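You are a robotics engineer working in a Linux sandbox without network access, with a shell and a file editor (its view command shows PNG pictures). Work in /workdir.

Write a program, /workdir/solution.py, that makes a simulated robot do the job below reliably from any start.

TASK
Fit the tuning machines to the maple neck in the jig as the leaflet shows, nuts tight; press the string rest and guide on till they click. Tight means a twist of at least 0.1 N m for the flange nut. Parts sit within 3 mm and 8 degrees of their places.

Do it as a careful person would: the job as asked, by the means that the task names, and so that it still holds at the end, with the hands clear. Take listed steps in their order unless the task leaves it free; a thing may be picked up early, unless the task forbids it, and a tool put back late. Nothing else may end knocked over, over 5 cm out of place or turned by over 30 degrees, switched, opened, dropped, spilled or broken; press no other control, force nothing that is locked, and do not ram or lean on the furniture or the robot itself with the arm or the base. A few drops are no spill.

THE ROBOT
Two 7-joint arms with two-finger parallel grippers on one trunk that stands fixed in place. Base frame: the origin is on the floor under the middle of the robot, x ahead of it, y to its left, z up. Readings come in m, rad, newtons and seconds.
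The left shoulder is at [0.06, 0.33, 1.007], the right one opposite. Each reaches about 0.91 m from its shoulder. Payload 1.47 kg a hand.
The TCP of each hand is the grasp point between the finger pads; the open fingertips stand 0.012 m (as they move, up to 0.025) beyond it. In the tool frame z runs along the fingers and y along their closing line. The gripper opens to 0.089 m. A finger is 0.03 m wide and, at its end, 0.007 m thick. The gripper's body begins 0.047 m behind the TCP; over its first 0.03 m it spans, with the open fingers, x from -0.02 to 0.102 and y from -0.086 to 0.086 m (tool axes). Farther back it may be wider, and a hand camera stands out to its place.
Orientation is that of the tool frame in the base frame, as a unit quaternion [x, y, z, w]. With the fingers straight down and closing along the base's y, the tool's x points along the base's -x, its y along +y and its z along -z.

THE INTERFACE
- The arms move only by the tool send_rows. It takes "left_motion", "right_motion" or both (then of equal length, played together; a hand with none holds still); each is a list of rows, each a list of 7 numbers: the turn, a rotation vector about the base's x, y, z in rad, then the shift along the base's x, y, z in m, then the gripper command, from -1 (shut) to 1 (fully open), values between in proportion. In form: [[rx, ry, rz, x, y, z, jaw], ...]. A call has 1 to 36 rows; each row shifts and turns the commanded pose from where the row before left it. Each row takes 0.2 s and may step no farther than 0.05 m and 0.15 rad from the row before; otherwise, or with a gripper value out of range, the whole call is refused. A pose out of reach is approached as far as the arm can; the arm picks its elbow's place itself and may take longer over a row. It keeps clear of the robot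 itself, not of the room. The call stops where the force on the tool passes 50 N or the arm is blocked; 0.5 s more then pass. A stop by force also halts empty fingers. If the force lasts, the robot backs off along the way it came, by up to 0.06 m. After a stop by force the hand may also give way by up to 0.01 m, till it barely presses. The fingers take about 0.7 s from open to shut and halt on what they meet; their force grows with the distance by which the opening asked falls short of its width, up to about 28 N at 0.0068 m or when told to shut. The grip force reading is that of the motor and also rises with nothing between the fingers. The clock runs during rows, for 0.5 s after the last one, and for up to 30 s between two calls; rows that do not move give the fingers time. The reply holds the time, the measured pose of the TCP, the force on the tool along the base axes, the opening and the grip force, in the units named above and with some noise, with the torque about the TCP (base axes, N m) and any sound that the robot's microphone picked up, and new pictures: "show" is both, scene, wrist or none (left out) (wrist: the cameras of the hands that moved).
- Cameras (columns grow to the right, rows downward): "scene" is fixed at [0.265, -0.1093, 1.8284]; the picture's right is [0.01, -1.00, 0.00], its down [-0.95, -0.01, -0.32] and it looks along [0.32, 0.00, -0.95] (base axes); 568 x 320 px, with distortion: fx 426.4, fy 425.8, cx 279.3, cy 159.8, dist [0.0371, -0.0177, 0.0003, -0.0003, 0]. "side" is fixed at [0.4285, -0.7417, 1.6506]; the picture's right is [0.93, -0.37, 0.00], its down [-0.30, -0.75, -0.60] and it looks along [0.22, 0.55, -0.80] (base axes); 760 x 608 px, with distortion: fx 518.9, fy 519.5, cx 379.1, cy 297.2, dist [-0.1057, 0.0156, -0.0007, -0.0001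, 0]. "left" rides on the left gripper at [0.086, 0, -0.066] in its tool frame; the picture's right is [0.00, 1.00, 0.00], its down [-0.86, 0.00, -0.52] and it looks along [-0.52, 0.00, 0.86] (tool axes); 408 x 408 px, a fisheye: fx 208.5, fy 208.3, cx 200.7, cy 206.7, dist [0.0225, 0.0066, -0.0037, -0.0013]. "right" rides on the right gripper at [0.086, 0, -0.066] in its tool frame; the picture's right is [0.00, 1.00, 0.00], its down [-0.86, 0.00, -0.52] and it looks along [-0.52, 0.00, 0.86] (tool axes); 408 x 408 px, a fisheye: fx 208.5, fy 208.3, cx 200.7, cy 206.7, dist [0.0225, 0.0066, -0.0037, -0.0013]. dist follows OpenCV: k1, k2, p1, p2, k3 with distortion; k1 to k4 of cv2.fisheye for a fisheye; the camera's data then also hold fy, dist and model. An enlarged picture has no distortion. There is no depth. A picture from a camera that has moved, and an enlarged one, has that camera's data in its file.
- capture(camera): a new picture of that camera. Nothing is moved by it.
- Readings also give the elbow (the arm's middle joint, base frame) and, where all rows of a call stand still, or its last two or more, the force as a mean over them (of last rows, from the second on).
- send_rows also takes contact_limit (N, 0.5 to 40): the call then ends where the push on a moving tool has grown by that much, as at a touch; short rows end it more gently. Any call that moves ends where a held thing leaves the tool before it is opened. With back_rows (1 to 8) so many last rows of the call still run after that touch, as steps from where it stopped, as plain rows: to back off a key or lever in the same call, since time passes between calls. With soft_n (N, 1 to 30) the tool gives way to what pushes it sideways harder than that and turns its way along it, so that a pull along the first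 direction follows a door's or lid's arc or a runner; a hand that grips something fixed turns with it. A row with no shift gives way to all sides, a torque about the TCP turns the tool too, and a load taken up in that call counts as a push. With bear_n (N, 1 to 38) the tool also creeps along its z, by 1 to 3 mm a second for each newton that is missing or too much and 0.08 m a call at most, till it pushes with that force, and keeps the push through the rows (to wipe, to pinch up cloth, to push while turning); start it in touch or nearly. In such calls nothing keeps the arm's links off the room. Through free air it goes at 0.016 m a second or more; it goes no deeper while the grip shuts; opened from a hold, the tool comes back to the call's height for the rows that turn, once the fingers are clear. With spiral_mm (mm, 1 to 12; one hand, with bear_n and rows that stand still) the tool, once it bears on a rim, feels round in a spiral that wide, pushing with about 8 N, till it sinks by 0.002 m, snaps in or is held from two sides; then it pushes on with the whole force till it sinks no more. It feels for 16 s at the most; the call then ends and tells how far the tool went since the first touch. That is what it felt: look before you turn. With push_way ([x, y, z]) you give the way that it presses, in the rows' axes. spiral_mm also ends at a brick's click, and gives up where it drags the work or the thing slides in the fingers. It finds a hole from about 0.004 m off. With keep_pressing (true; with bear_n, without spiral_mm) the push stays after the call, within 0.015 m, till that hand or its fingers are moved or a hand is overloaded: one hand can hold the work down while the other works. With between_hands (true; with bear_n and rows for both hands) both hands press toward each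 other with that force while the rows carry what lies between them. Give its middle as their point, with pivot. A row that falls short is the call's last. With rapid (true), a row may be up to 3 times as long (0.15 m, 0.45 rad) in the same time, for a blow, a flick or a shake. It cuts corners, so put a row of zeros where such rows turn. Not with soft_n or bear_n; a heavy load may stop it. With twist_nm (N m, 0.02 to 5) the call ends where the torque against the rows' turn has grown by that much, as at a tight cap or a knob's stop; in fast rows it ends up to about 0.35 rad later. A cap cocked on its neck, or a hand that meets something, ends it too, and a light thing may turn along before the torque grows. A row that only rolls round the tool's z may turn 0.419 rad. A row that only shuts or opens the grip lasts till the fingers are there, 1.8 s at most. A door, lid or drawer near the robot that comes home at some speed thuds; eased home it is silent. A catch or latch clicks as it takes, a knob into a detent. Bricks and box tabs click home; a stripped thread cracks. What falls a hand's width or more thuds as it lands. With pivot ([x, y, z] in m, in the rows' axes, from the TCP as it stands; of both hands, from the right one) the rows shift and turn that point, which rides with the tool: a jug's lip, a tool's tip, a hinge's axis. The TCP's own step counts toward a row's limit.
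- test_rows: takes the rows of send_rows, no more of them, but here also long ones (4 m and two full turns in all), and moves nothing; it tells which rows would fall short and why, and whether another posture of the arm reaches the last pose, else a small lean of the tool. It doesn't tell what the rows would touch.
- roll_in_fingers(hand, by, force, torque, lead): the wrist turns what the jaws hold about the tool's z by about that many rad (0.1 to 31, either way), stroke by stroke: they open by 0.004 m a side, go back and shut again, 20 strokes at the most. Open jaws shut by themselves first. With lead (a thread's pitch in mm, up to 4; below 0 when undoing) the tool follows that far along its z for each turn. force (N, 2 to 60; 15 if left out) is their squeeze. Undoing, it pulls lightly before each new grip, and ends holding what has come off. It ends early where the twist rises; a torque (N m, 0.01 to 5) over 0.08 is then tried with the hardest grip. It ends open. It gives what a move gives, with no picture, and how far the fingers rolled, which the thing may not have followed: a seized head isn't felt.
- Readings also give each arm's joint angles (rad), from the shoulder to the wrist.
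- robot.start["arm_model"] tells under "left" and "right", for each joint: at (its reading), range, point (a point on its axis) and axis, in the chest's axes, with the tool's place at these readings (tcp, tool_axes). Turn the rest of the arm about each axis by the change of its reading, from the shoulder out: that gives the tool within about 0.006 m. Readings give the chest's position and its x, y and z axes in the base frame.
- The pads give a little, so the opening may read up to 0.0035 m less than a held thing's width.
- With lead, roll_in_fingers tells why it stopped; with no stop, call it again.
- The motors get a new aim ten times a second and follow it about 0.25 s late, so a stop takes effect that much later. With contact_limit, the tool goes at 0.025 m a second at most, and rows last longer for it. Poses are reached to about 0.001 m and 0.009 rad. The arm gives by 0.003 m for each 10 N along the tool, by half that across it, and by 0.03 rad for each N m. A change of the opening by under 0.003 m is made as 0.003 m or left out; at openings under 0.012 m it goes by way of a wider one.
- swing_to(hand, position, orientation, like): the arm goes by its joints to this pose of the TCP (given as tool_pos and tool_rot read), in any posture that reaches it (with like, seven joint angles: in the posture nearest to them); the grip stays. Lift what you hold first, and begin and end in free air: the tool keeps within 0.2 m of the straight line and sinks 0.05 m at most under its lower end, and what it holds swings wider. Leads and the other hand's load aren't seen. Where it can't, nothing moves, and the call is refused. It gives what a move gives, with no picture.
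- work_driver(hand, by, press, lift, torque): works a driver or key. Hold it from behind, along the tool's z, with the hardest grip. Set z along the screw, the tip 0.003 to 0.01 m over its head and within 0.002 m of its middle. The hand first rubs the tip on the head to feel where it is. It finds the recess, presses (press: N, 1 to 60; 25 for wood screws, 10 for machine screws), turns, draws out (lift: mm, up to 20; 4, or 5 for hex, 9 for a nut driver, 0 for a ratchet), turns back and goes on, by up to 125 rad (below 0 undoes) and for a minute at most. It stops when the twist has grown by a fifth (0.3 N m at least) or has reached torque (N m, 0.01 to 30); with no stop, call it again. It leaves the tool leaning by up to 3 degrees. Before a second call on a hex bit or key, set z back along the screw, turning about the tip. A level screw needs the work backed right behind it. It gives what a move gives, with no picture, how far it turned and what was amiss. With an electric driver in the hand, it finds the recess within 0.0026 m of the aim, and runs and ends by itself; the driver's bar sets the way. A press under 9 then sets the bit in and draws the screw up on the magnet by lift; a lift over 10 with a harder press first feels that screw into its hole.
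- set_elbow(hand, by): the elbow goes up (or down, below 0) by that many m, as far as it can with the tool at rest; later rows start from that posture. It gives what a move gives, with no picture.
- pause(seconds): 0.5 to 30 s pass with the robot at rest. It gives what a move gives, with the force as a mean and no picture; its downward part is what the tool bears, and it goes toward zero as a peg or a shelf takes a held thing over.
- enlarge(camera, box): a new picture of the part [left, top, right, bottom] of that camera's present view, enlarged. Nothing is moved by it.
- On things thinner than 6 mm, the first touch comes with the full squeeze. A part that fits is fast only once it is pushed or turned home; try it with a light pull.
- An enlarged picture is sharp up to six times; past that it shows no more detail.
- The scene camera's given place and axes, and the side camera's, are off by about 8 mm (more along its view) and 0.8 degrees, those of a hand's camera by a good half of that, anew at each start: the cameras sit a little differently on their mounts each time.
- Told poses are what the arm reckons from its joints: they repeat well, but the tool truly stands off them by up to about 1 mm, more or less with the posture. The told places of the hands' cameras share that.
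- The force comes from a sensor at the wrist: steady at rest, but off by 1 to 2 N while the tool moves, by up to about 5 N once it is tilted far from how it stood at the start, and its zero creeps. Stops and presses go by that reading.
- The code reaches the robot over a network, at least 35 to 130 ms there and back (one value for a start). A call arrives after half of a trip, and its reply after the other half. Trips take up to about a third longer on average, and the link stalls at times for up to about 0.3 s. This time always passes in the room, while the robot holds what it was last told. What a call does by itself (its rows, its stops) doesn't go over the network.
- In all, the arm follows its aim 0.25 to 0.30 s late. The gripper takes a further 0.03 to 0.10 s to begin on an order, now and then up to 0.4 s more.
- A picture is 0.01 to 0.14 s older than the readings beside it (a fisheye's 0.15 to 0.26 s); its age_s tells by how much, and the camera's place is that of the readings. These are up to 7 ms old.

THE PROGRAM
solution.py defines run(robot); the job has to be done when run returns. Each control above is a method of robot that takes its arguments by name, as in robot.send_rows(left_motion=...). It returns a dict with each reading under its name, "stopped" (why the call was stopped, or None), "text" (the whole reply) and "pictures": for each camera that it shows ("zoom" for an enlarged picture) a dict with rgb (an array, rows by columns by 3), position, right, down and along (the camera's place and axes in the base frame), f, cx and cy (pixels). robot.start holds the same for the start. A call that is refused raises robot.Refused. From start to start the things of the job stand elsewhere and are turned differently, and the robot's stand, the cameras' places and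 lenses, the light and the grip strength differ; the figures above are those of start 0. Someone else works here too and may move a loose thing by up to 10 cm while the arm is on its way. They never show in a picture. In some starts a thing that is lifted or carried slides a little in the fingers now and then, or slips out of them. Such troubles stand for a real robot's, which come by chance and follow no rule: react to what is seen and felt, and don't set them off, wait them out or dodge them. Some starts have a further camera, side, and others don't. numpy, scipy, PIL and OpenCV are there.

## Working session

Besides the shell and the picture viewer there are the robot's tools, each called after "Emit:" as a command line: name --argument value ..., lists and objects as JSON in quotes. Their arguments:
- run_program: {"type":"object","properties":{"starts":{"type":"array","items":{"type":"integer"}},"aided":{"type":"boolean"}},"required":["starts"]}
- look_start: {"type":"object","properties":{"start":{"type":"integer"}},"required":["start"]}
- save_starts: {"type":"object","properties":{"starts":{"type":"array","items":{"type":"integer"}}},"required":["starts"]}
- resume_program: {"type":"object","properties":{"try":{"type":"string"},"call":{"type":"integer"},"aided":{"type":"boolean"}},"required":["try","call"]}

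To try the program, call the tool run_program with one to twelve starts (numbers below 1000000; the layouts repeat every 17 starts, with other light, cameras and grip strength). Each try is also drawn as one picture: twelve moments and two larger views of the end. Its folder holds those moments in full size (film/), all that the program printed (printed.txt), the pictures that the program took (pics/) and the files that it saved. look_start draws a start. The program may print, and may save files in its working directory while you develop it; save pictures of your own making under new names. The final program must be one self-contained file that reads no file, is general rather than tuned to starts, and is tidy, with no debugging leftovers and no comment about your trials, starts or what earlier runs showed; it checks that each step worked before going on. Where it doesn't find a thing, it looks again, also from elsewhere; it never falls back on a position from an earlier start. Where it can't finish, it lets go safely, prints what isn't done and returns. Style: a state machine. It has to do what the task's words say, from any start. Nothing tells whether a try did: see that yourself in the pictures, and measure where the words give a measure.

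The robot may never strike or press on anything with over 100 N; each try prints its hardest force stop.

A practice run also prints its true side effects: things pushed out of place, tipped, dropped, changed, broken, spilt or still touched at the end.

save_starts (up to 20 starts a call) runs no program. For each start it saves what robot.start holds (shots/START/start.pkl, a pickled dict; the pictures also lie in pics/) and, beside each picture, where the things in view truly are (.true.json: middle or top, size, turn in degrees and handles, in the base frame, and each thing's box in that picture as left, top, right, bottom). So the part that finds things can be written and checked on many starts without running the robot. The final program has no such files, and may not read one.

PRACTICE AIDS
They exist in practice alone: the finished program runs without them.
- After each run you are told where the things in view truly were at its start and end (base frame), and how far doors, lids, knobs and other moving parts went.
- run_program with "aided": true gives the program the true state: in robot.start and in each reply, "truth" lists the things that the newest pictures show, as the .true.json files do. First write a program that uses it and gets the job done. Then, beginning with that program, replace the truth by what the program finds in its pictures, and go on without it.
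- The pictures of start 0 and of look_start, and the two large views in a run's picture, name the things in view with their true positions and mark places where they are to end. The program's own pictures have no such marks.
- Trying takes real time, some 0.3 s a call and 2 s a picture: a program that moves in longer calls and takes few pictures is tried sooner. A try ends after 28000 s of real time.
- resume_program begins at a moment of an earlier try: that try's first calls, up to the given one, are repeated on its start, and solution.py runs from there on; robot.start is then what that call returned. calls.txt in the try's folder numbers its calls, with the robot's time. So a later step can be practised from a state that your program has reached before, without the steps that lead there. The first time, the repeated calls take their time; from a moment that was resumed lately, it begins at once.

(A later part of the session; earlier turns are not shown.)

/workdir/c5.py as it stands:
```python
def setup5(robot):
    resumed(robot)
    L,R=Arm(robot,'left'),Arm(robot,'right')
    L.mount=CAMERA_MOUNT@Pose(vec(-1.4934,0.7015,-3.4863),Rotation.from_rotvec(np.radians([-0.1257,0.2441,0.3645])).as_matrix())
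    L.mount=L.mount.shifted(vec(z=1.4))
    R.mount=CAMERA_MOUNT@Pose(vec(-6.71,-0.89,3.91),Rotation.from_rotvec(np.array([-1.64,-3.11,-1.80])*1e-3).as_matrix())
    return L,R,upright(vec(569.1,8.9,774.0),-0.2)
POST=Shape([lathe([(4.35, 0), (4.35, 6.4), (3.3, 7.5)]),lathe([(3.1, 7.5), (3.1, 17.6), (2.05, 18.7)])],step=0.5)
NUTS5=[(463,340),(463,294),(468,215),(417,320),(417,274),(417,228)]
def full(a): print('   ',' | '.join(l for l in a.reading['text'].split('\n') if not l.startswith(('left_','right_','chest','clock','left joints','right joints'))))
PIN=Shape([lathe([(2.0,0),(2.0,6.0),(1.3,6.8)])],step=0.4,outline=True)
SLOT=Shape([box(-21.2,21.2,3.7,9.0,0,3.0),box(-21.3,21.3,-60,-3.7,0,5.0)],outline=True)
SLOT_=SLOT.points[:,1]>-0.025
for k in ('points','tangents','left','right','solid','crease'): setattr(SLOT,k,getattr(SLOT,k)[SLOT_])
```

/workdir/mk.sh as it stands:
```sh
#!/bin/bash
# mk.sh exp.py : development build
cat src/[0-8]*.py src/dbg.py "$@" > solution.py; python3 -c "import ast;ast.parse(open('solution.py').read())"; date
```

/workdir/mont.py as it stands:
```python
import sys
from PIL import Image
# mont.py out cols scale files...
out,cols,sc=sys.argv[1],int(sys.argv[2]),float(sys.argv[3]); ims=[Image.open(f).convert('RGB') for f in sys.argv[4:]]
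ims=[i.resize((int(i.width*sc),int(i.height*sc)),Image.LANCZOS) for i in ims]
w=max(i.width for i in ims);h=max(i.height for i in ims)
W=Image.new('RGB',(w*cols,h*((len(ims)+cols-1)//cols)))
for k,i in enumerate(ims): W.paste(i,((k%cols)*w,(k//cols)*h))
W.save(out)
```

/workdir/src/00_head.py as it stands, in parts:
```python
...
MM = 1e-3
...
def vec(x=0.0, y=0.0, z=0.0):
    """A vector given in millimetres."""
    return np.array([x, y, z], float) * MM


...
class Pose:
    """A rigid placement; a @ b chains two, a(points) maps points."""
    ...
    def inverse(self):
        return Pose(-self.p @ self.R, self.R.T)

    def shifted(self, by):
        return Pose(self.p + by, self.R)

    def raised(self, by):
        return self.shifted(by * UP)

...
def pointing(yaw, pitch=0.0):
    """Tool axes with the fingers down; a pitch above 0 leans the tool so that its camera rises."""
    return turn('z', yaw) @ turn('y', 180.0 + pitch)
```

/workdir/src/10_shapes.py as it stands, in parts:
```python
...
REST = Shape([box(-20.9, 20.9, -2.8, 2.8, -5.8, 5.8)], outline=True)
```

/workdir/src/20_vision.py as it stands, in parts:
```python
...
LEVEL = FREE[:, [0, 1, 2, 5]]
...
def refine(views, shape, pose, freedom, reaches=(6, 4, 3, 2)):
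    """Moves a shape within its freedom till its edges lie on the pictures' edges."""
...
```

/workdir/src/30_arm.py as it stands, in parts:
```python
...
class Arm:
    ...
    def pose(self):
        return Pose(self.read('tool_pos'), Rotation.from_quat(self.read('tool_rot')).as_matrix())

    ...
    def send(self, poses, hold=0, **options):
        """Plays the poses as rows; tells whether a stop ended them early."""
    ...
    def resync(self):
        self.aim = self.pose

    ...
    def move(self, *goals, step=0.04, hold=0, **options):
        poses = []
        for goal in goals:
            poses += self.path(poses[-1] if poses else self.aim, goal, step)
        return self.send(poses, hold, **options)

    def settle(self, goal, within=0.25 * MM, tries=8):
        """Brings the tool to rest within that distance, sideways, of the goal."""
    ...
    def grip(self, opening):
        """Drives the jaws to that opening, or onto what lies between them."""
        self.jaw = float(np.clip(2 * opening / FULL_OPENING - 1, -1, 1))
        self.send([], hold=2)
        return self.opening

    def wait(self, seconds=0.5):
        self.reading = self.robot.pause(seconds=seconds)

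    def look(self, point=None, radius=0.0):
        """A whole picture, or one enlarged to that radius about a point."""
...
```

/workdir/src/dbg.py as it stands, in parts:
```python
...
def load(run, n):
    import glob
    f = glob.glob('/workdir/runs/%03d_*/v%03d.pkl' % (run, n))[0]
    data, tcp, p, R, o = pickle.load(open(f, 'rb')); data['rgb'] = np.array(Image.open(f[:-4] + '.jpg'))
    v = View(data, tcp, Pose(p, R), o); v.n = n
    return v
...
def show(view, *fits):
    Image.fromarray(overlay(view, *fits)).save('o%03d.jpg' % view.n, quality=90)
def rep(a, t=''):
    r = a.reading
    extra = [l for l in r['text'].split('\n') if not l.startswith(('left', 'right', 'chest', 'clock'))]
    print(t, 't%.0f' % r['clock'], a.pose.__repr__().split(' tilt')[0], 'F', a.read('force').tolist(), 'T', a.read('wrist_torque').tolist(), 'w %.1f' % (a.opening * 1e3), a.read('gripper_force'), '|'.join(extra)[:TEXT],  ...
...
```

Emit:
resume_program --try "021_start5" --call 226

```text
start 5: the program ran to its end; ended at 596 s after 43 calls; force stops 2, the hardest at 50 N; side effects: none; picture: runs/022_start5/film.png
truly, at the start (base frame, m): tuning machine middle [0.602, 0.326, 0.781], turned -84.0 degrees; tuning machine middle [0.605, 0.273, 0.781], turned 175.0 degrees; tuning machine middle [0.602, 0.19, 0.781], turned -87.0 degrees; tuning machine middle [0.532, 0.304, 0.781], turned -94.0 degrees; tuning machine middle [0.528, 0.235, 0.781], turned 35.0 degrees; tuning machine middle [0.513, 0.142, 0.781], turned 45.0 degrees; maple neck middle [0.437, -0.223, 0.784], turned -90.0 degrees; flange nut middle [0.463, 0.34, 0.763], turned -90.0 degrees; flange nut middle [0.463, 0.294, 0.763], turned -73.0 degrees; flange nut middle [0.468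, 0.215, 0.763], turned -177.0 degrees; flange nut middle [0.417, 0.32, 0.763], turned -39.0 degrees; flange nut middle [0.417, 0.274, 0.763], turned -22.0 degrees; flange nut middle [0.417, 0.228, 0.763], turned -5.0 degrees; bone string rest middle [0.396, 0.128, 0.762], turned -174.0 degrees; string guide middle [0.437, 0.182, 0.765], turned -90.0 degrees; neck kit board middle [0.515, -0.09, 0.76], turned -90.0 degrees
truly, at the end (base frame, m): tuning machine middle [0.61, -0.03, 0.796], turned -90.0 degrees; tuning machine middle [0.532, -0.03, 0.796], turned 90.0 degrees; tuning machine middle [0.61, 0.01, 0.796], turned -90.0 degrees; tuning machine middle [0.532, 0.01, 0.796], turned 89.0 degrees; tuning machine middle [0.61, 0.05, 0.796], turned -90.0 degrees; tuning machine middle [0.532, 0.049, 0.796], turned 90.0 degrees; maple neck middle [0.571, -0.223, 0.799], turned -90.0 degrees; flange nut middle [0.464, 0.34, 0.763], turned -90.0 degrees; flange nut middle [0.464, 0.294, 0.763], turned -73.0 degrees; flange nut middle [0.547, 0.01, 0.804], turned 134.0 degrees; flange nut middle [0.418, 0.32, 0.763], turned -39.0 degrees; flange nut middle [0.418, 0.274, 0.763], turned -22.0 degrees; flange nut middle [0.418, 0.228, 0.763], turned -5.0 degrees; bone string rest middle [0.575, -0.089, 0.813], turned 90.0 degrees; string guide middle [0.571, -0.057, 0.806], turned -93.0 degrees; neck kit board middle [0.515, -0.09, 0.76], turned -90.0 degrees
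R grip t538 <[439.6, -15.8, 917.0] yaw -179.7 F [-1.5, 0.1, 2.5] T [-0.1, -0.13, -0.11] w 6.1 22.8 
L t536 <[440.9, 16.6, 914.4] yaw -89.8 F [-0.1, 0.1, -0.8] T [-0.08, -0.09, 0.01] w 42.0 22.4 
    stops so far: 2, the hardest at 50 N
L open t539 <[440.9, 16.2, 914.1] yaw -89.8 F [-0.1, 0.1, -0.6] T [-0.07, -0.09, 0.01] w 56.0 0.0 
back t541 <[439.2, -59.1, 959.0] yaw -179.9 F [-0.9, -0.4, 1.4] T [-0.13, -0.08, -0.08] w 6.1 22.9 
<[0.9, 0.5, 27.4] yaw 179.3 tilt 180.0> 0.7572028043232406
<[1.4, -97.5, 6.0] yaw 0.8 tilt 0.0> 0.6069077852827036
above t560 <[569.2, -88.1, 845.8] yaw 179.8 F [0.3, 0.2, 0.5] T [-0.04, 0.04, -0.01] w 6.1 22.1 
down t562 <[569.8, -87.9, 842.1] yaw 179.8 F [0.0, -0.1, 0.9] T [-0.02, 0.0, -0.01] w 6.1 22.3 
[0.4653 0.2149 2.7396]
    stops so far: 2, the hardest at 50 N | stopped in row 5 (right hand): the force on the tool changed by as much as was asked; the commanded pose now lies on the row's line, as far along as the tool got
8 t564 <[571.0, -87.2, 841.9] yaw 179.7 F [0.1, -0.1, 7.1] T [-0.04, -0.07, 0.01] w 6.1 22.0 
[1.6653 0.9149 2.5396]
    stops so far: 2, the hardest at 50 N
<[1.9, -0.3, 8.7] yaw -1.3 tilt 0.0>
touch t582 <[571.2, -89.1, 842.9] yaw -179.9 F [0.0, 0.0, 1.1] T [-0.05, 0.0, 0.0] w 0.0 18.6 
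[ 0.9916 -0.5072  0.5   ]
8 t584 <[571.2, -89.1, 842.7] yaw -180.0 F [-2.4, -2.6, 9.1] T [-0.12, 0.04, -0.01] w 0.0 19.0 
[ 0.9916 -0.5072  0.3   ]
    stops so far: 2, the hardest at 50 N
14 t585 <[571.3, -89.0, 842.6] yaw -180.0 F [-5.6, -4.2, 15.5] T [-0.18, 0.13, -0.02] w 0.0 18.4 
[ 1.0916 -0.4072  0.2   ]
    stops so far: 2, the hardest at 50 N
20 t587 <[571.4, -89.1, 842.5] yaw -180.0 F [-6.3, -4.2, 19.6] T [-0.18, 0.15, 0.0] w 0.0 18.6 
[ 1.1916 -0.5072  0.1   ]
    stops so far: 2, the hardest at 50 N
26 t588 <[571.6, -89.0, 842.4] yaw -180.0 F [-9.6, -5.8, 26.2] T [-0.23, 0.26, -0.02] w 0.0 18.6 
[ 1.3916 -0.4072  0.    ]
    stops so far: 2, the hardest at 50 N
32 t590 <[571.7, -88.9, 842.3] yaw -180.0 F [-12.5, -7.1, 31.6] T [-0.29, 0.33, -0.03] w 0.0 18.8 
[ 1.4916 -0.3072 -0.1   ]
    stops so far: 2, the hardest at 50 N
38 t592 <[571.9, -88.8, 842.2] yaw -180.0 F [-15.5, -8.8, 38.1] T [-0.33, 0.44, -0.02] w 0.0 18.3 
[ 1.6916 -0.2072 -0.2   ]
    stops so far: 2, the hardest at 50 N
<[-0.0, 0.0, 4.9] yaw -0.5 tilt 0.0>
```

```bash
cd /workdir && python3 mont.py pics/m.png 2 1.3 runs/022_start5/o001.jpg runs/022_start5/v002.jpg runs/022_start5/o003.jpg runs/022_start5/o004.jpg; tail -34 runs/022_start5/calls.txt | tr '\n' ';'
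```

```text
236 549.9 s send_rows;237 551.4 s send_rows;238 552.9 s send_rows;239 554.3 s send_rows;240 555.8 s send_rows;241 557.3 s send_rows;242 558.7 s send_rows;243 560.2 s send_rows;244 561.8 s send_rows;245 561.9 s enlarge;246 563.8 s send_rows;247 565.5 s send_rows;248 567.1 s send_rows;249 567.2 s enlarge;250 568.6 s send_rows;251 570.0 s send_rows;252 571.5 s send_rows;253 572.9 s send_rows;254 574.4 s send_rows;255 575.9 s send_rows;256 577.3 s send_rows;257 578.8 s send_rows;258 580.2 s send_rows;259 581.8 s send_rows;260 583.5 s send_rows;261 585.1 s send_rows;262 586.8 s send_rows;263 588.4 s send_rows;264 590.1 s send_rows;265 591.8 s send_rows;266 592.6 s send_rows;267 594.8 s send_rows;268 595.9 s pause;269 596.0 s enlarge;
```

View /workdir/pics/m.png

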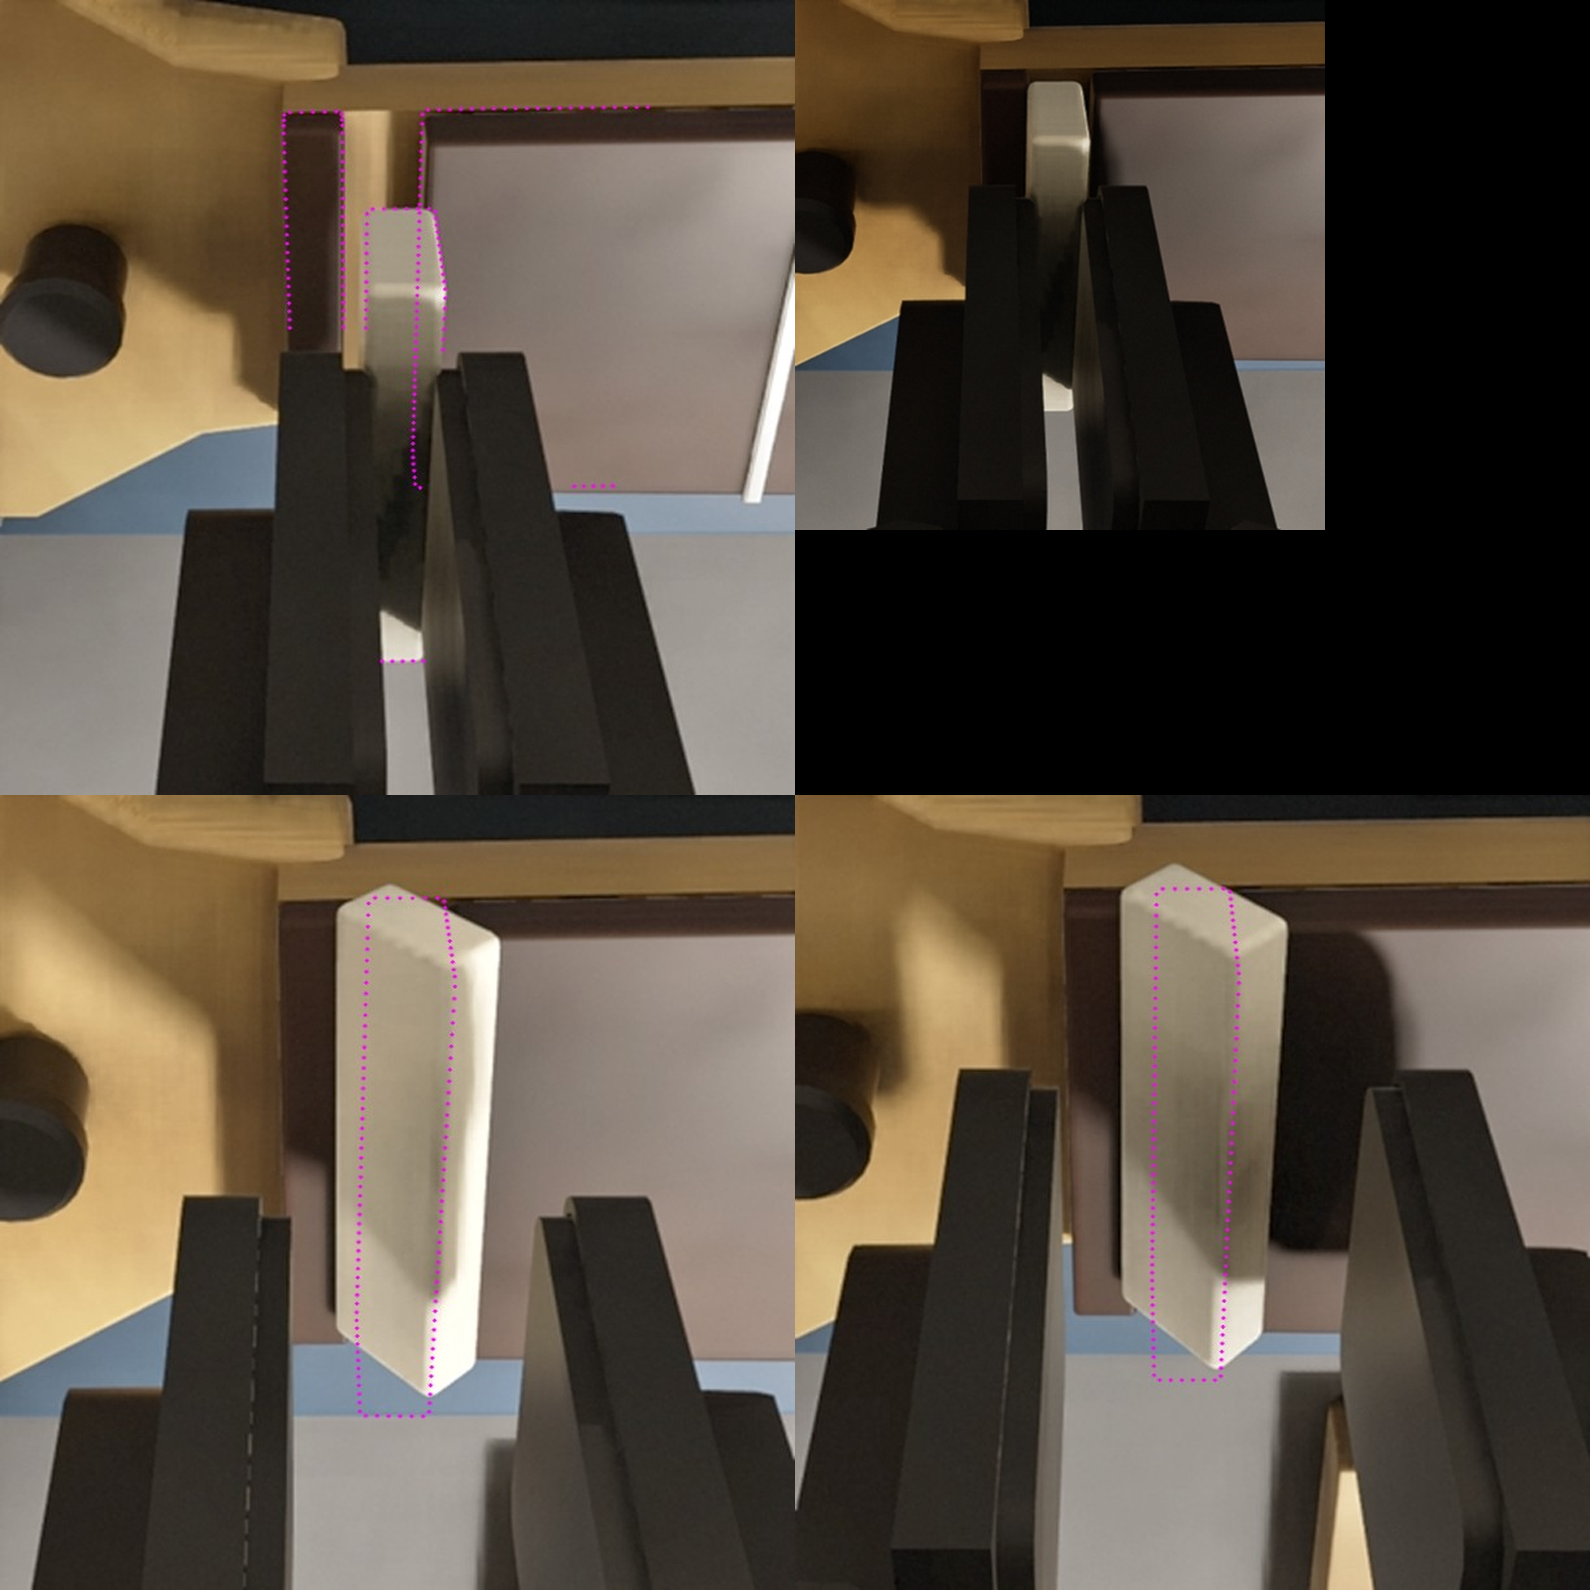

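```bash
cd /workdir && cat > e15.py <<'EOF'
def run(robot):
    global TEXT
    TEXT=0
    L,R,jig=setup5(robot)
    R.jaw=-1
    head=jig.raised(26*MM)
    slot=head@Pose(vec(1.4,-97.5,6))
    goal=Pose(vec(569.35,-88.1,839.4),pointing(180))
    y=-0.4
    for i in range(6):
        g=goal.shifted(vec(y=y))
        R.settle(g.raised(6*MM),0.4*MM,2); 
        R.move(g.raised(-2*MM),step=0.002,contact_limit=3); rep(R,'down'); d=(R.pose.p-goal.p)*1e3; print(d)
        if d[2]<2.0: break
        y=d[1]+(0.5 if d[2]>4 else -0.5)
    R.look(slot(vec(z=8)),0.03)
    for f in (8,14,20,26):
        R.send([],hold=5,bear_n=f,soft_n=2); rep(R,f); print((R.pose.p-goal.p)*1e3); full(R); R.resync()
        if 'snap' in R.reading['text']: print([k for k in R.reading if not k.startswith(('left','right'))]); break
    R.move(R.aim.raised(0.001)); R.grip(0.016); R.move(R.aim.raised(0.02),hold=4)
    v=R.look(slot(vec(z=8)),0.03); g=refine([v],REST,slot@Pose(vec(z=7)),LEVEL); show(v,(REST,g)); print(slot.inverse()@g)
    top=Pose(slot.p+vec(z=12+25),pointing(90))
    R.move(top.raised(0.02),top.raised(0.004)); R.move(top.raised(-0.002),step=0.003,contact_limit=3); rep(R,'touch'); print((R.pose.p-top.p)*1e3)
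    for f in (8,14,20,26,32,38):
        R.send([],hold=5,bear_n=f,soft_n=2); rep(R,f); print((R.pose.p-top.p)*1e3); full(R); R.resync()
        if 'snap' in R.reading['text']: print([k for k in R.reading if not k.startswith(('left','right'))]); break
    R.move(top.raised(0.02)); R.grip(0.022); R.wait()
    v=R.look(slot(vec(z=8)),0.03); g=refine([v],REST,slot@Pose(vec(z=6)),LEVEL); show(v,(REST,g)); print(slot.inverse()@g)
EOF
./mk.sh c5.py e15.py
```

```text
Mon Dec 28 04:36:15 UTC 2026
```

Emit:
resume_program --try "022_start5" --call 243

```text
start 5: the program ran to its end; ended at 598 s after 27 calls; force stops 1, the hardest at 50 N; side effects: neck bone is still touched; picture: runs/023_start5/film.png
truly, at the start (base frame, m): tuning machine middle [0.602, 0.326, 0.781], turned -84.0 degrees; tuning machine middle [0.605, 0.273, 0.781], turned 175.0 degrees; tuning machine middle [0.602, 0.19, 0.781], turned -87.0 degrees; tuning machine middle [0.532, 0.304, 0.781], turned -94.0 degrees; tuning machine middle [0.528, 0.235, 0.781], turned 35.0 degrees; tuning machine middle [0.513, 0.142, 0.781], turned 45.0 degrees; maple neck middle [0.437, -0.223, 0.784], turned -90.0 degrees; flange nut middle [0.463, 0.34, 0.763], turned -90.0 degrees; flange nut middle [0.463, 0.294, 0.763], turned -73.0 degrees; flange nut middle [0.468, 0.215, 0.763], turned -177.0 degrees; flange nut middle [0.417, 0.32, 0.763], turned -39.0 degrees; flange nut middle [0.417, 0.274, 0.763], turned -22.0 degrees; flange nut middle [0.417, 0.228, 0.763], turned -5.0 degrees; bone string rest middle [0.396, 0.128, 0.762], turned -174.0 degrees; string guide middle [0.437, 0.182, 0.765], turned -90.0 degrees; neck kit board middle [0.515, -0.09, 0.76], turned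 -90.0 degrees
truly, at the end (base frame, m): tuning machine middle [0.61, -0.031, 0.796], turned -90.0 degrees; tuning machine middle [0.532, -0.03, 0.796], turned 90.0 degrees; tuning machine middle [0.61, 0.01, 0.796], turned -90.0 degrees; tuning machine middle [0.531, 0.01, 0.796], turned 89.0 degrees; tuning machine middle [0.61, 0.05, 0.796], turned -90.0 degrees; tuning machine middle [0.532, 0.049, 0.796], turned 90.0 degrees; maple neck middle [0.571, -0.223, 0.799], turned -90.0 degrees; flange nut middle [0.463, 0.34, 0.763], turned -90.0 degrees; flange nut middle [0.463, 0.294, 0.763], turned -73.0 degrees; flange nut middle [0.546, 0.01, 0.804], turned 134.0 degrees; flange nut middle [0.417, 0.32, 0.763], turned -39.0 degrees; flange nut middle [0.417, 0.274, 0.763], turned -22.0 degrees; flange nut middle [0.417, 0.228, 0.763], turned -5.0 degrees; bone string rest middle [0.573, -0.089, 0.812], turned 90.0 degrees; string guide middle [0.57, -0.057, 0.806], turned -93.0 degrees; neck kit board middle [0.515, -0.09, 0.76], turned -90.0 degrees
down t566 <[569.7, -88.7, 838.4] yaw -179.8 F [0.3, 0.1, 2.3] T [-0.03, -0.05, 0.01] w 6.1 22.4 
[ 0.35 -0.6  -1.  ]
8 t568 <[570.2, -88.4, 838.2] yaw -179.9 F [-0.8, -1.1, 8.4] T [-0.05, -0.01, 0.0] w 6.1 21.8 
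[ 0.85 -0.3  -1.2 ]
    stops so far: 2, the hardest at 50 N
14 t570 <[570.7, -88.4, 838.3] yaw -179.9 F [-1.3, -1.0, 12.6] T [-0.05, 0.11, -0.01] w 6.1 23.2 
[ 1.35 -0.3  -1.1 ]
    stops so far: 2, the hardest at 50 N
20 t572 <[570.6, -88.4, 838.2] yaw -179.9 F [0.1, -0.6, 17.1] T [-0.02, 0.19, 0.0] w 6.1 21.8 
[ 1.25 -0.3  -1.2 ]
    stops so far: 2, the hardest at 50 N
26 t573 <[570.4, -88.5, 838.0] yaw -179.8 F [-1.6, -0.5, 23.8] T [-0.01, 0.11, -0.01] w 6.1 22.3 
[ 1.05 -0.4  -1.4 ]
    stops so far: 2, the hardest at 50 N
<[6.3, 0.4, 14.7] yaw 0.5 tilt 0.0>
touch t582 <[565.8, -91.3, 842.9] yaw 89.7 F [0.0, -0.2, 1.7] T [-0.02, 0.01, -0.01] w 16.5 0.3 
[-4.3597 -2.6957 -0.1   ]
8 t584 <[565.6, -91.3, 842.8] yaw 89.7 F [-0.8, -1.0, 8.5] T [-0.08, -0.01, 0.0] w 16.5 0.0 
[-4.5597 -2.6957 -0.2   ]
    stops so far: 2, the hardest at 50 N
14 t586 <[566.9, -91.2, 842.1] yaw 89.8 F [1.1, -1.2, 12.2] T [-0.06, 0.0, 0.01] w 16.8 0.1 
[-3.2597 -2.5957 -0.9   ]
    stops so far: 2, the hardest at 50 N
20 t587 <[567.4, -91.2, 842.9] yaw 89.7 F [-0.6, -0.3, 2.7] T [-0.02, -0.01, -0.01] w 15.9 0.0 
[-2.7597 -2.5957 -0.1   ]
    stops so far: 3, the hardest at 50 N | stopped in row 4 (right hand): the force on the tool passed its limit at 50 N (the readings are from after the stop); the commanded pose is now the measured one
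26 t589 <[568.5, -90.9, 842.5] yaw 89.8 F [-5.3, -2.1, 30.5] T [-0.07, 0.5, 0.02] w 11.3 5.6 
[-1.6597 -2.2957 -0.5   ]
    stops so far: 3, the hardest at 50 N
32 t592 <[568.6, -91.3, 841.6] yaw 90.2 F [-1.9, -1.7, 30.4] T [0.0, 0.14, 0.01] w 18.0 3.1 
[-1.5597 -2.6957 -1.4   ]
    stops so far: 3, the hardest at 50 N
38 t594 <[568.3, -91.1, 841.3] yaw 90.2 F [-0.3, -1.0, 35.2] T [0.02, -0.03, 0.02] w 19.1 4.7 
[-1.8597 -2.4957 -1.7   ]
    stops so far: 3, the hardest at 50 N
<[-0.2, -3.8, 10.3] yaw 0.5 tilt 0.0>
```

```bash
cd /workdir && python3 mont.py pics/m.png 3 1.0 runs/023_start5/v001.jpg runs/023_start5/o002.jpg runs/023_start5/o003.jpg; tail -27 runs/023_start5/calls.txt | tr '\n' ';'
```

```text
244 560.3 s capture;245 560.4 s capture;246 561.9 s send_rows;247 563.4 s send_rows;248 564.8 s send_rows;249 566.5 s send_rows;250 566.6 s enlarge;251 568.3 s send_rows;252 570.0 s send_rows;253 571.6 s send_rows;254 573.3 s send_rows;255 574.1 s send_rows;256 576.2 s send_rows;257 577.9 s send_rows;258 578.0 s enlarge;259 581.1 s send_rows;260 582.0 s send_rows;261 583.6 s send_rows;262 585.9 s send_rows;263 587.2 s send_rows;264 589.4 s send_rows;265 591.7 s send_rows;266 593.9 s send_rows;267 595.3 s send_rows;268 596.6 s send_rows;269 597.7 s pause;270 597.8 s enlarge;
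```

View /workdir/pics/m.png

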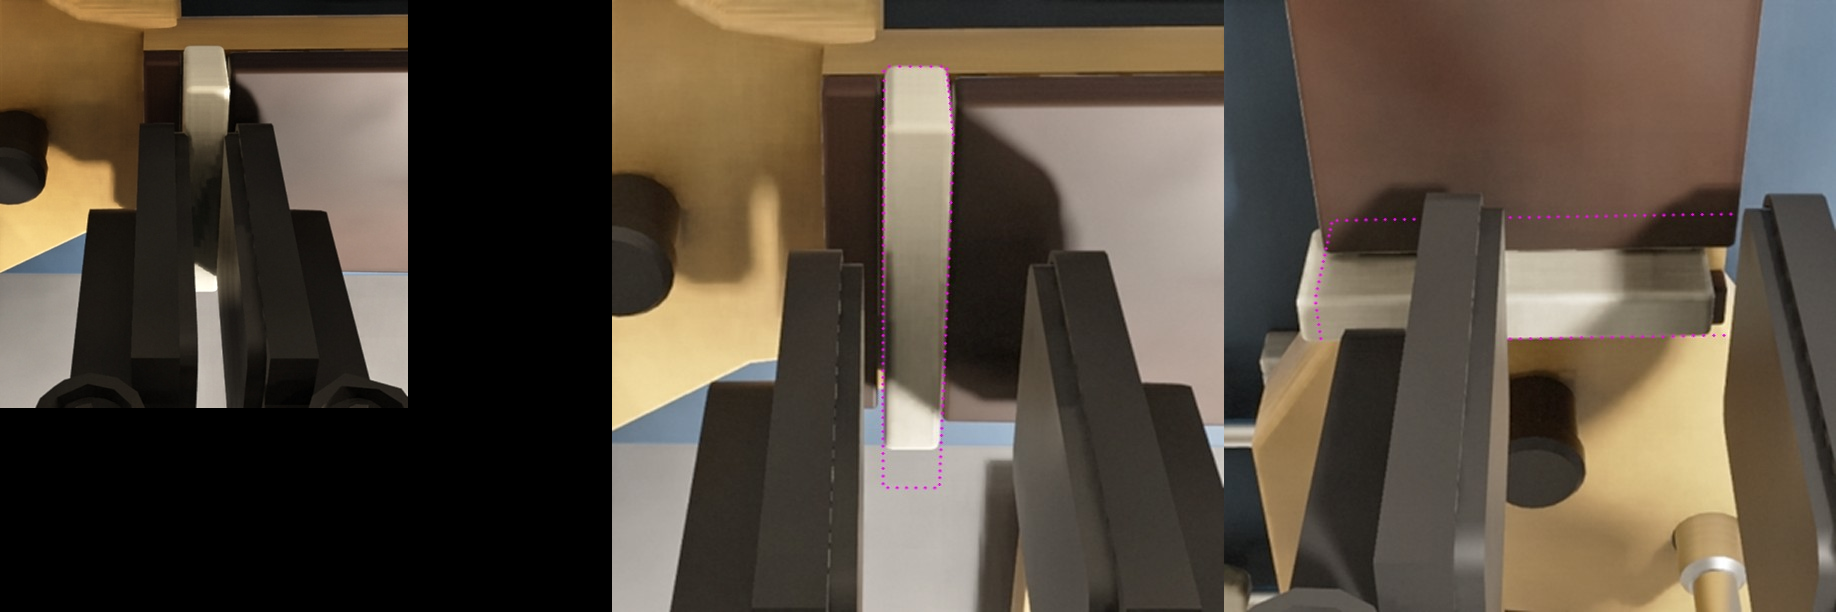

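```bash
cd /workdir && cat > e15.py <<'EOF'
def run(robot):
    global TEXT
    TEXT=0
    L,R,jig=setup5(robot)
    R.jaw=-1
    head=jig.raised(26*MM)
    slot=head@Pose(vec(1.4,-97.5,6))
    goal=Pose(vec(567.6,-88.1,838.3),pointing(180))
    y=-0.6
    for i in range(6):
        g=goal.shifted(vec(y=y))
        R.settle(g.raised(7*MM),0.4*MM,2); 
        R.move(g.raised(-2*MM),step=0.002,contact_limit=3); rep(R,'down'); d=(R.pose.p-goal.p)*1e3; print(d)
        if d[2]<2.8: break
        y=d[1]+(0.5 if d[2]>5 else -0.5)
    R.look(slot(vec(z=8)),0.03)
    for f in (8,14,20,26):
        R.send([],hold=5,bear_n=f,soft_n=2); rep(R,f); print((R.pose.p-goal.p)*1e3); full(R); R.resync()
        if 'snap' in R.reading['text']: print([k for k in R.reading if not k.startswith(('left','right'))]); break
    R.move(R.aim.raised(0.001)); R.grip(0.016); R.move(R.aim.raised(0.02),hold=4)
    v=R.look(slot(vec(z=8)),0.03)
    R.grip(0)
    top=Pose(slot.p+vec(z=12+24.4),pointing(180))
    R.settle(top.raised(0.006),0.7*MM); R.move(top.raised(-0.002),step=0.003,contact_limit=3); rep(R,'touch'); print((R.pose.p-top.p)*1e3)
    for f in (8,14,20,26,32,38):
        R.send([],hold=5,bear_n=f,soft_n=2); rep(R,f); print((R.pose.p-top.p)*1e3); full(R); R.resync()
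        if 'snap' in R.reading['text']: print([k for k in R.reading if not k.startswith(('left','right'))]); break
    R.move(top.raised(0.02)); R.grip(0.022); R.wait()
    v=R.look(slot(vec(z=8)),0.03)
EOF
./mk.sh c5.py e15.py
```

```text
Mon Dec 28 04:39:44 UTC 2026
```

Emit:
resume_program --try "022_start5" --call 243

```text
start 5: the program ran to its end; ended at 608 s after 36 calls; force stops 0; side effects: none; picture: runs/024_start5/film.png
truly, at the start (base frame, m): tuning machine middle [0.602, 0.326, 0.781], turned -84.0 degrees; tuning machine middle [0.605, 0.273, 0.781], turned 175.0 degrees; tuning machine middle [0.602, 0.19, 0.781], turned -87.0 degrees; tuning machine middle [0.532, 0.304, 0.781], turned -94.0 degrees; tuning machine middle [0.528, 0.235, 0.781], turned 35.0 degrees; tuning machine middle [0.513, 0.142, 0.781], turned 45.0 degrees; maple neck middle [0.437, -0.223, 0.784], turned -90.0 degrees; flange nut middle [0.463, 0.34, 0.763], turned -90.0 degrees; flange nut middle [0.463, 0.294, 0.763], turned -73.0 degrees; flange nut middle [0.468, 0.215, 0.763], turned -177.0 degrees; flange nut middle [0.417, 0.32, 0.763], turned -39.0 degrees; flange nut middle [0.417, 0.274, 0.763], turned -22.0 degrees; flange nut middle [0.417, 0.228, 0.763], turned -5.0 degrees; bone string rest middle [0.396, 0.128, 0.762], turned -174.0 degrees; string guide middle [0.437, 0.182, 0.765], turned -90.0 degrees; neck kit board middle [0.515, -0.09, 0.76], turned -90.0 degrees
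truly, at the end (base frame, m): tuning machine middle [0.61, -0.031, 0.796], turned -90.0 degrees; tuning machine middle [0.532, -0.03, 0.796], turned 90.0 degrees; tuning machine middle [0.61, 0.01, 0.796], turned -90.0 degrees; tuning machine middle [0.531, 0.01, 0.796], turned 89.0 degrees; tuning machine middle [0.61, 0.05, 0.796], turned -90.0 degrees; tuning machine middle [0.532, 0.049, 0.796], turned 90.0 degrees; maple neck middle [0.57, -0.224, 0.799], turned -90.0 degrees; flange nut middle [0.464, 0.34, 0.763], turned -90.0 degrees; flange nut middle [0.463, 0.294, 0.763], turned -73.0 degrees; flange nut middle [0.546, 0.009, 0.804], turned 134.0 degrees; flange nut middle [0.417, 0.32, 0.763], turned -39.0 degrees; flange nut middle [0.417, 0.274, 0.763], turned -22.0 degrees; flange nut middle [0.417, 0.228, 0.763], turned -5.0 degrees; bone string rest middle [0.573, -0.089, 0.812], turned 90.0 degrees; string guide middle [0.57, -0.058, 0.806], turned -93.0 degrees; neck kit board middle [0.515, -0.09, 0.76], turned -90.0 degrees
down t567 <[568.4, -88.5, 838.6] yaw -179.8 F [0.0, -0.1, 1.0] T [0.0, 0.01, -0.01] w 6.1 22.6 
[ 0.8 -0.4  0.3]
8 t568 <[568.6, -88.4, 838.4] yaw -179.8 F [-1.0, -1.0, 7.7] T [-0.09, 0.06, 0.01] w 6.1 22.7 
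[ 1.  -0.3  0.1]
    stops so far: 2, the hardest at 50 N
14 t570 <[568.7, -88.4, 838.3] yaw -179.8 F [-0.4, -0.1, 12.7] T [-0.07, 0.24, -0.01] w 6.1 22.7 
[ 1.1 -0.3  0. ]
    stops so far: 2, the hardest at 50 N
20 t572 <[568.6, -88.4, 838.2] yaw -179.8 F [0.5, 0.2, 17.5] T [-0.04, 0.19, 0.0] w 6.1 22.3 
[ 1.  -0.3 -0.1]
    stops so far: 2, the hardest at 50 N
26 t573 <[568.5, -88.4, 837.9] yaw -179.8 F [-1.3, -1.3, 24.9] T [-0.05, 0.1, 0.0] w 6.1 22.5 
[ 0.9 -0.3 -0.4]
    stops so far: 2, the hardest at 50 N
touch t594 <[570.8, -88.5, 842.1] yaw -179.8 F [0.4, 0.2, 1.2] T [-0.04, 0.06, 0.0] w 0.0 16.9 
[ 0.6403  0.1043 -0.3   ]
8 t595 <[571.2, -88.4, 841.7] yaw -179.8 F [-1.3, -0.5, 7.6] T [-0.02, 0.02, -0.01] w 0.0 16.5 
[ 1.0403  0.2043 -0.7   ]
    stops so far: 2, the hardest at 50 N
14 t597 <[571.3, -87.9, 841.7] yaw -179.9 F [-1.5, -0.6, 13.0] T [-0.01, 0.0, -0.03] w 0.0 17.2 
[ 1.1403  0.7043 -0.7   ]
    stops so far: 2, the hardest at 50 N
20 t599 <[571.2, -88.0, 841.6] yaw -179.9 F [-0.7, -0.5, 19.0] T [-0.01, 0.05, -0.03] w 0.0 16.9 
[ 1.0403  0.6043 -0.8   ]
    stops so far: 2, the hardest at 50 N
26 t600 <[571.1, -88.0, 841.6] yaw -179.9 F [-0.3, -0.7, 25.4] T [0.0, 0.15, -0.03] w 0.0 17.5 
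[ 0.9403  0.6043 -0.8   ]
    stops so far: 2, the hardest at 50 N
32 t602 <[571.0, -88.1, 841.5] yaw -179.9 F [1.1, -0.1, 30.1] T [-0.03, 0.22, -0.02] w 0.0 17.1 
[ 0.8403  0.5043 -0.9   ]
    stops so far: 2, the hardest at 50 N
38 t604 <[571.0, -88.1, 841.4] yaw -179.9 F [0.9, -0.2, 36.5] T [-0.03, 0.15, 0.02] w 0.0 16.9 
[ 0.8403  0.5043 -1.    ]
    stops so far: 2, the hardest at 50 N
```

```bash
cd /workdir && python3 mont.py pics/m.png 3 1.5 runs/024_start5/v00[123].jpg
```

```text
(no output)
```

View /workdir/pics/m.png

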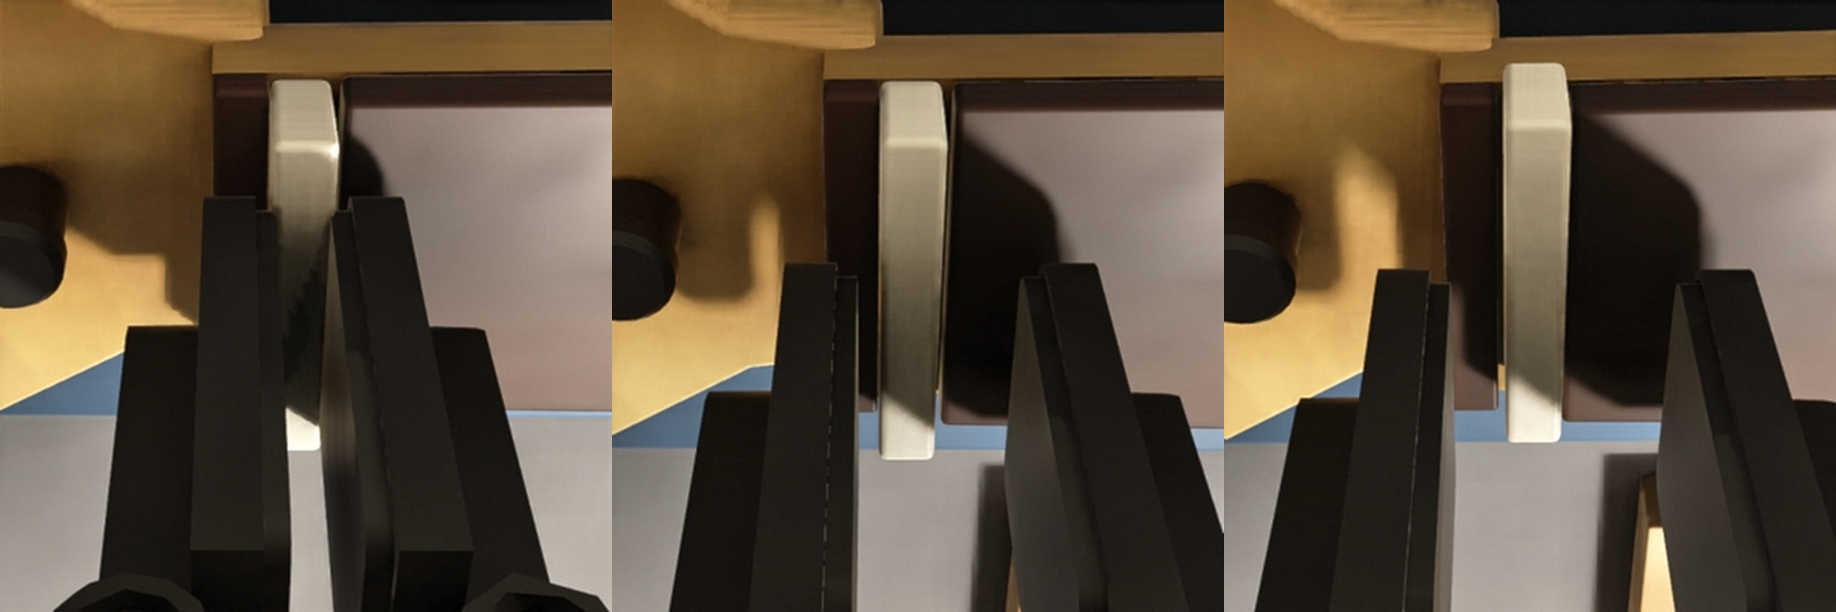

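```bash
cd /workdir && tail -36 runs/024_start5/calls.txt | tr '\n' ';'; cat > e16.py <<'EOF'
def run(robot):
    r=robot.capture(camera='right')
    for t in r['truth']:
        if 'rest' in t['name'] or 'guide' in t['name'] or 'neck' in t['name']: print(t)
EOF
./mk.sh c5.py e16.py; grep -h -o '{"name": "bone[^}]*}' shots/{5,6}/pics/*scene.true.json; python3 -c "
import json
for i in (5,6):
  d=json.load(open(f'shots/{i}/pics/000_scene.true.json')); print([k for k in d]); print([t for t in d['things'] if 'rest' in t['name']])"
```

```text
244 560.3 s capture;245 560.4 s capture;246 561.9 s send_rows;247 563.4 s send_rows;248 564.8 s send_rows;249 566.6 s send_rows;250 566.8 s enlarge;251 568.4 s send_rows;252 570.1 s send_rows;253 571.8 s send_rows;254 573.4 s send_rows;255 574.3 s send_rows;256 576.0 s send_rows;257 577.6 s send_rows;258 577.7 s enlarge;259 579.0 s send_rows;260 580.5 s send_rows;261 581.9 s send_rows;262 583.4 s send_rows;263 584.9 s send_rows;264 586.3 s send_rows;265 587.8 s send_rows;266 589.2 s send_rows;267 590.7 s send_rows;268 592.2 s send_rows;269 593.6 s send_rows;270 595.3 s send_rows;271 597.0 s send_rows;272 598.6 s send_rows;273 600.3 s send_rows;274 602.0 s send_rows;275 603.6 s send_rows;276 604.5 s send_rows;277 607.0 s send_rows;278 608.1 s pause;279 608.2 s enlarge;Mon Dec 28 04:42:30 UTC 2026
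{"name": "bone string rest", "centre": [0.396, 0.128, 0.762], "size": [0.006, 0.042, 0.012], "yaw": -174.0, "tilt": 90, "foot_top_z": [0.759, 0.765], "box": [318, 181, 331, 192]}
{"name": "bone string rest", "centre": [0.54, 0.188, 0.765], "size": [0.006, 0.042, 0.012], "yaw": -90.0, "tilt": 0, "foot_top_z": [0.759, 0.77], "box": [200, 161, 208, 175]}
['time_s', 'things']
[{'name': 'bone string rest', 'centre': [0.396, 0.128, 0.762], 'size': [0.006, 0.042, 0.012], 'yaw': -174.0, 'tilt': 90, 'foot_top_z': [0.759, 0.765], 'box': [318, 181, 331, 192]}]
['time_s', 'things']
[{'name': 'bone string rest', 'centre': [0.54, 0.188, 0.765], 'size': [0.006, 0.042, 0.012], 'yaw': -90.0, 'tilt': 0, 'foot_top_z': [0.759, 0.77], 'box': [200, 161, 208, 175]}]
```

Emit:
resume_program --try "024_start5" --call 258 --aided true

```text
start 5: the program ran to its end; ended at 578 s after 1 calls; force stops 0; side effects: none; picture: runs/025_start5/film.png
truly, at the start (base frame, m): tuning machine middle [0.602, 0.326, 0.781], turned -84.0 degrees; tuning machine middle [0.605, 0.273, 0.781], turned 175.0 degrees; tuning machine middle [0.602, 0.19, 0.781], turned -87.0 degrees; tuning machine middle [0.532, 0.304, 0.781], turned -94.0 degrees; tuning machine middle [0.528, 0.235, 0.781], turned 35.0 degrees; tuning machine middle [0.513, 0.142, 0.781], turned 45.0 degrees; maple neck middle [0.437, -0.223, 0.784], turned -90.0 degrees; flange nut middle [0.463, 0.34, 0.763], turned -90.0 degrees; flange nut middle [0.463, 0.294, 0.763], turned -73.0 degrees; flange nut middle [0.468, 0.215, 0.763], turned -177.0 degrees; flange nut middle [0.417, 0.32, 0.763], turned -39.0 degrees; flange nut middle [0.417, 0.274, 0.763], turned -22.0 degrees; flange nut middle [0.417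, 0.228, 0.763], turned -5.0 degrees; bone string rest middle [0.396, 0.128, 0.762], turned -174.0 degrees; string guide middle [0.437, 0.182, 0.765], turned -90.0 degrees; neck kit board middle [0.515, -0.09, 0.76], turned -90.0 degrees
truly, at the end (base frame, m): tuning machine middle [0.609, -0.031, 0.796], turned -90.0 degrees; tuning machine middle [0.531, -0.03, 0.796], turned 90.0 degrees; tuning machine middle [0.609, 0.01, 0.796], turned -90.0 degrees; tuning machine middle [0.531, 0.01, 0.796], turned 89.0 degrees; tuning machine middle [0.609, 0.05, 0.796], turned -90.0 degrees; tuning machine middle [0.531, 0.049, 0.796], turned 90.0 degrees; maple neck middle [0.571, -0.224, 0.799], turned -90.0 degrees; flange nut middle [0.463, 0.34, 0.763], turned -90.0 degrees; flange nut middle [0.463, 0.294, 0.763], turned -73.0 degrees; flange nut middle [0.546, 0.009, 0.804], turned 134.0 degrees; flange nut middle [0.417, 0.32, 0.763], turned -39.0 degrees; flange nut middle [0.417, 0.274, 0.763], turned -22.0 degrees; flange nut middle [0.417, 0.228, 0.763], turned -5.0 degrees; bone string rest middle [0.571, -0.088, 0.812], turned 90.0 degrees; string guide middle [0.57, -0.058, 0.806], turned -93.0 degrees; neck kit board middle [0.515, -0.09, 0.76], turned -90.0 degrees
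{'name': 'maple neck', 'centre': [0.571, -0.224, 0.799], 'size': [0.624, 0.074, 0.026], 'yaw': -90.0, 'tilt': 0, 'foot_top_z': [0.786, 0.812]}
{'name': 'bone string rest', 'centre': [0.571, -0.088, 0.812], 'size': [0.006, 0.042, 0.012], 'yaw': 90.0, 'tilt': 180, 'foot_top_z': [0.806, 0.817]}
{'name': 'string guide', 'centre': [0.57, -0.058, 0.806], 'size': [0.012, 0.012, 0.012], 'yaw': -93.0, 'tilt': 0, 'foot_top_z': [0.8, 0.812]}
{'name': 'neck kit board', 'centre': [0.515, -0.09, 0.76], 'size': [0.92, 0.27, 0.021], 'yaw': -90.0, 'tilt': 0, 'foot_top_z': [0.75, 0.771]}
```

```bash
cd /workdir && python3 - <<'EOF'
from PIL import Image
import numpy as np,cv2
def crop(f,b,s):
    a=np.array(Image.open(f))[b[1]:b[3],b[0]:b[2]].astype(np.float32)
    a=cv2.GaussianBlur(a,(0,0),0.7)
    lo,hi=np.percentile(a,30),np.percentile(a,99.5)
    a=np.clip((a-lo)/(hi-lo),0,1)*255
    return cv2.resize(a.astype(np.uint8),None,fx=s,fy=s,interpolation=cv2.INTER_CUBIC)
ims=[crop('runs/021_start5/v006.jpg',(50,130,370,260),4),crop('runs/021_start5/v007.jpg',(60,125,380,255),4),crop('runs/021_start5/v011.jpg',(50,125,370,235),4)]
Image.fromarray(np.vstack(ims)).save('pics/m.png')
EOF
ls runs/00[234]*/pics | head -80 | tr '\n' ' '
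```

```text
runs/002_start0/pics: 000_left.json 000_left.png 000_right.json 000_right.png 000_scene.json 000_scene.png 000_side.json 000_side.png 001_zoom.json 001_zoom.png 002_zoom.json 002_zoom.png 003_zoom.json 003_zoom.png 004_zoom.json 004_zoom.png 005_zoom.json 005_zoom.png 006_zoom.json 006_zoom.png 007_zoom.json 007_zoom.png 008_zoom.json 008_zoom.png 009_zoom.json 009_zoom.png 010_zoom.json 010_zoom.png  runs/003_start6/pics: 000_left.json 000_left.png 000_right.json 000_right.png 000_scene.json 000_scene.png 000_side.json 000_side.png  runs/004_start0/pics: 000_left.json 000_left.png 000_right.json 000_right.png 000_scene.json 000_scene.png 000_side.json 000_side.png 003_left.json 003_left.png 006_left.json 006_left.png 007_zoom.json 007_zoom.png 008_zoom.json 008_zoom.png 009_zoom.json 009_zoom.png 010_zoom.json 010_zoom.png 012_left.json 012_left.png 013_zoom.json 013_zoom.png 014_zoom.json 014_zoom.png 015_zoom.json 015_zoom.png 018_left.json 018_left.png 019_zoom.json 019_zoom.png 020_zoom.json 020_zoom.png 022_left.json 022_left.png 023_zoom.json 023_zoom.png 024_zoom.json 
```

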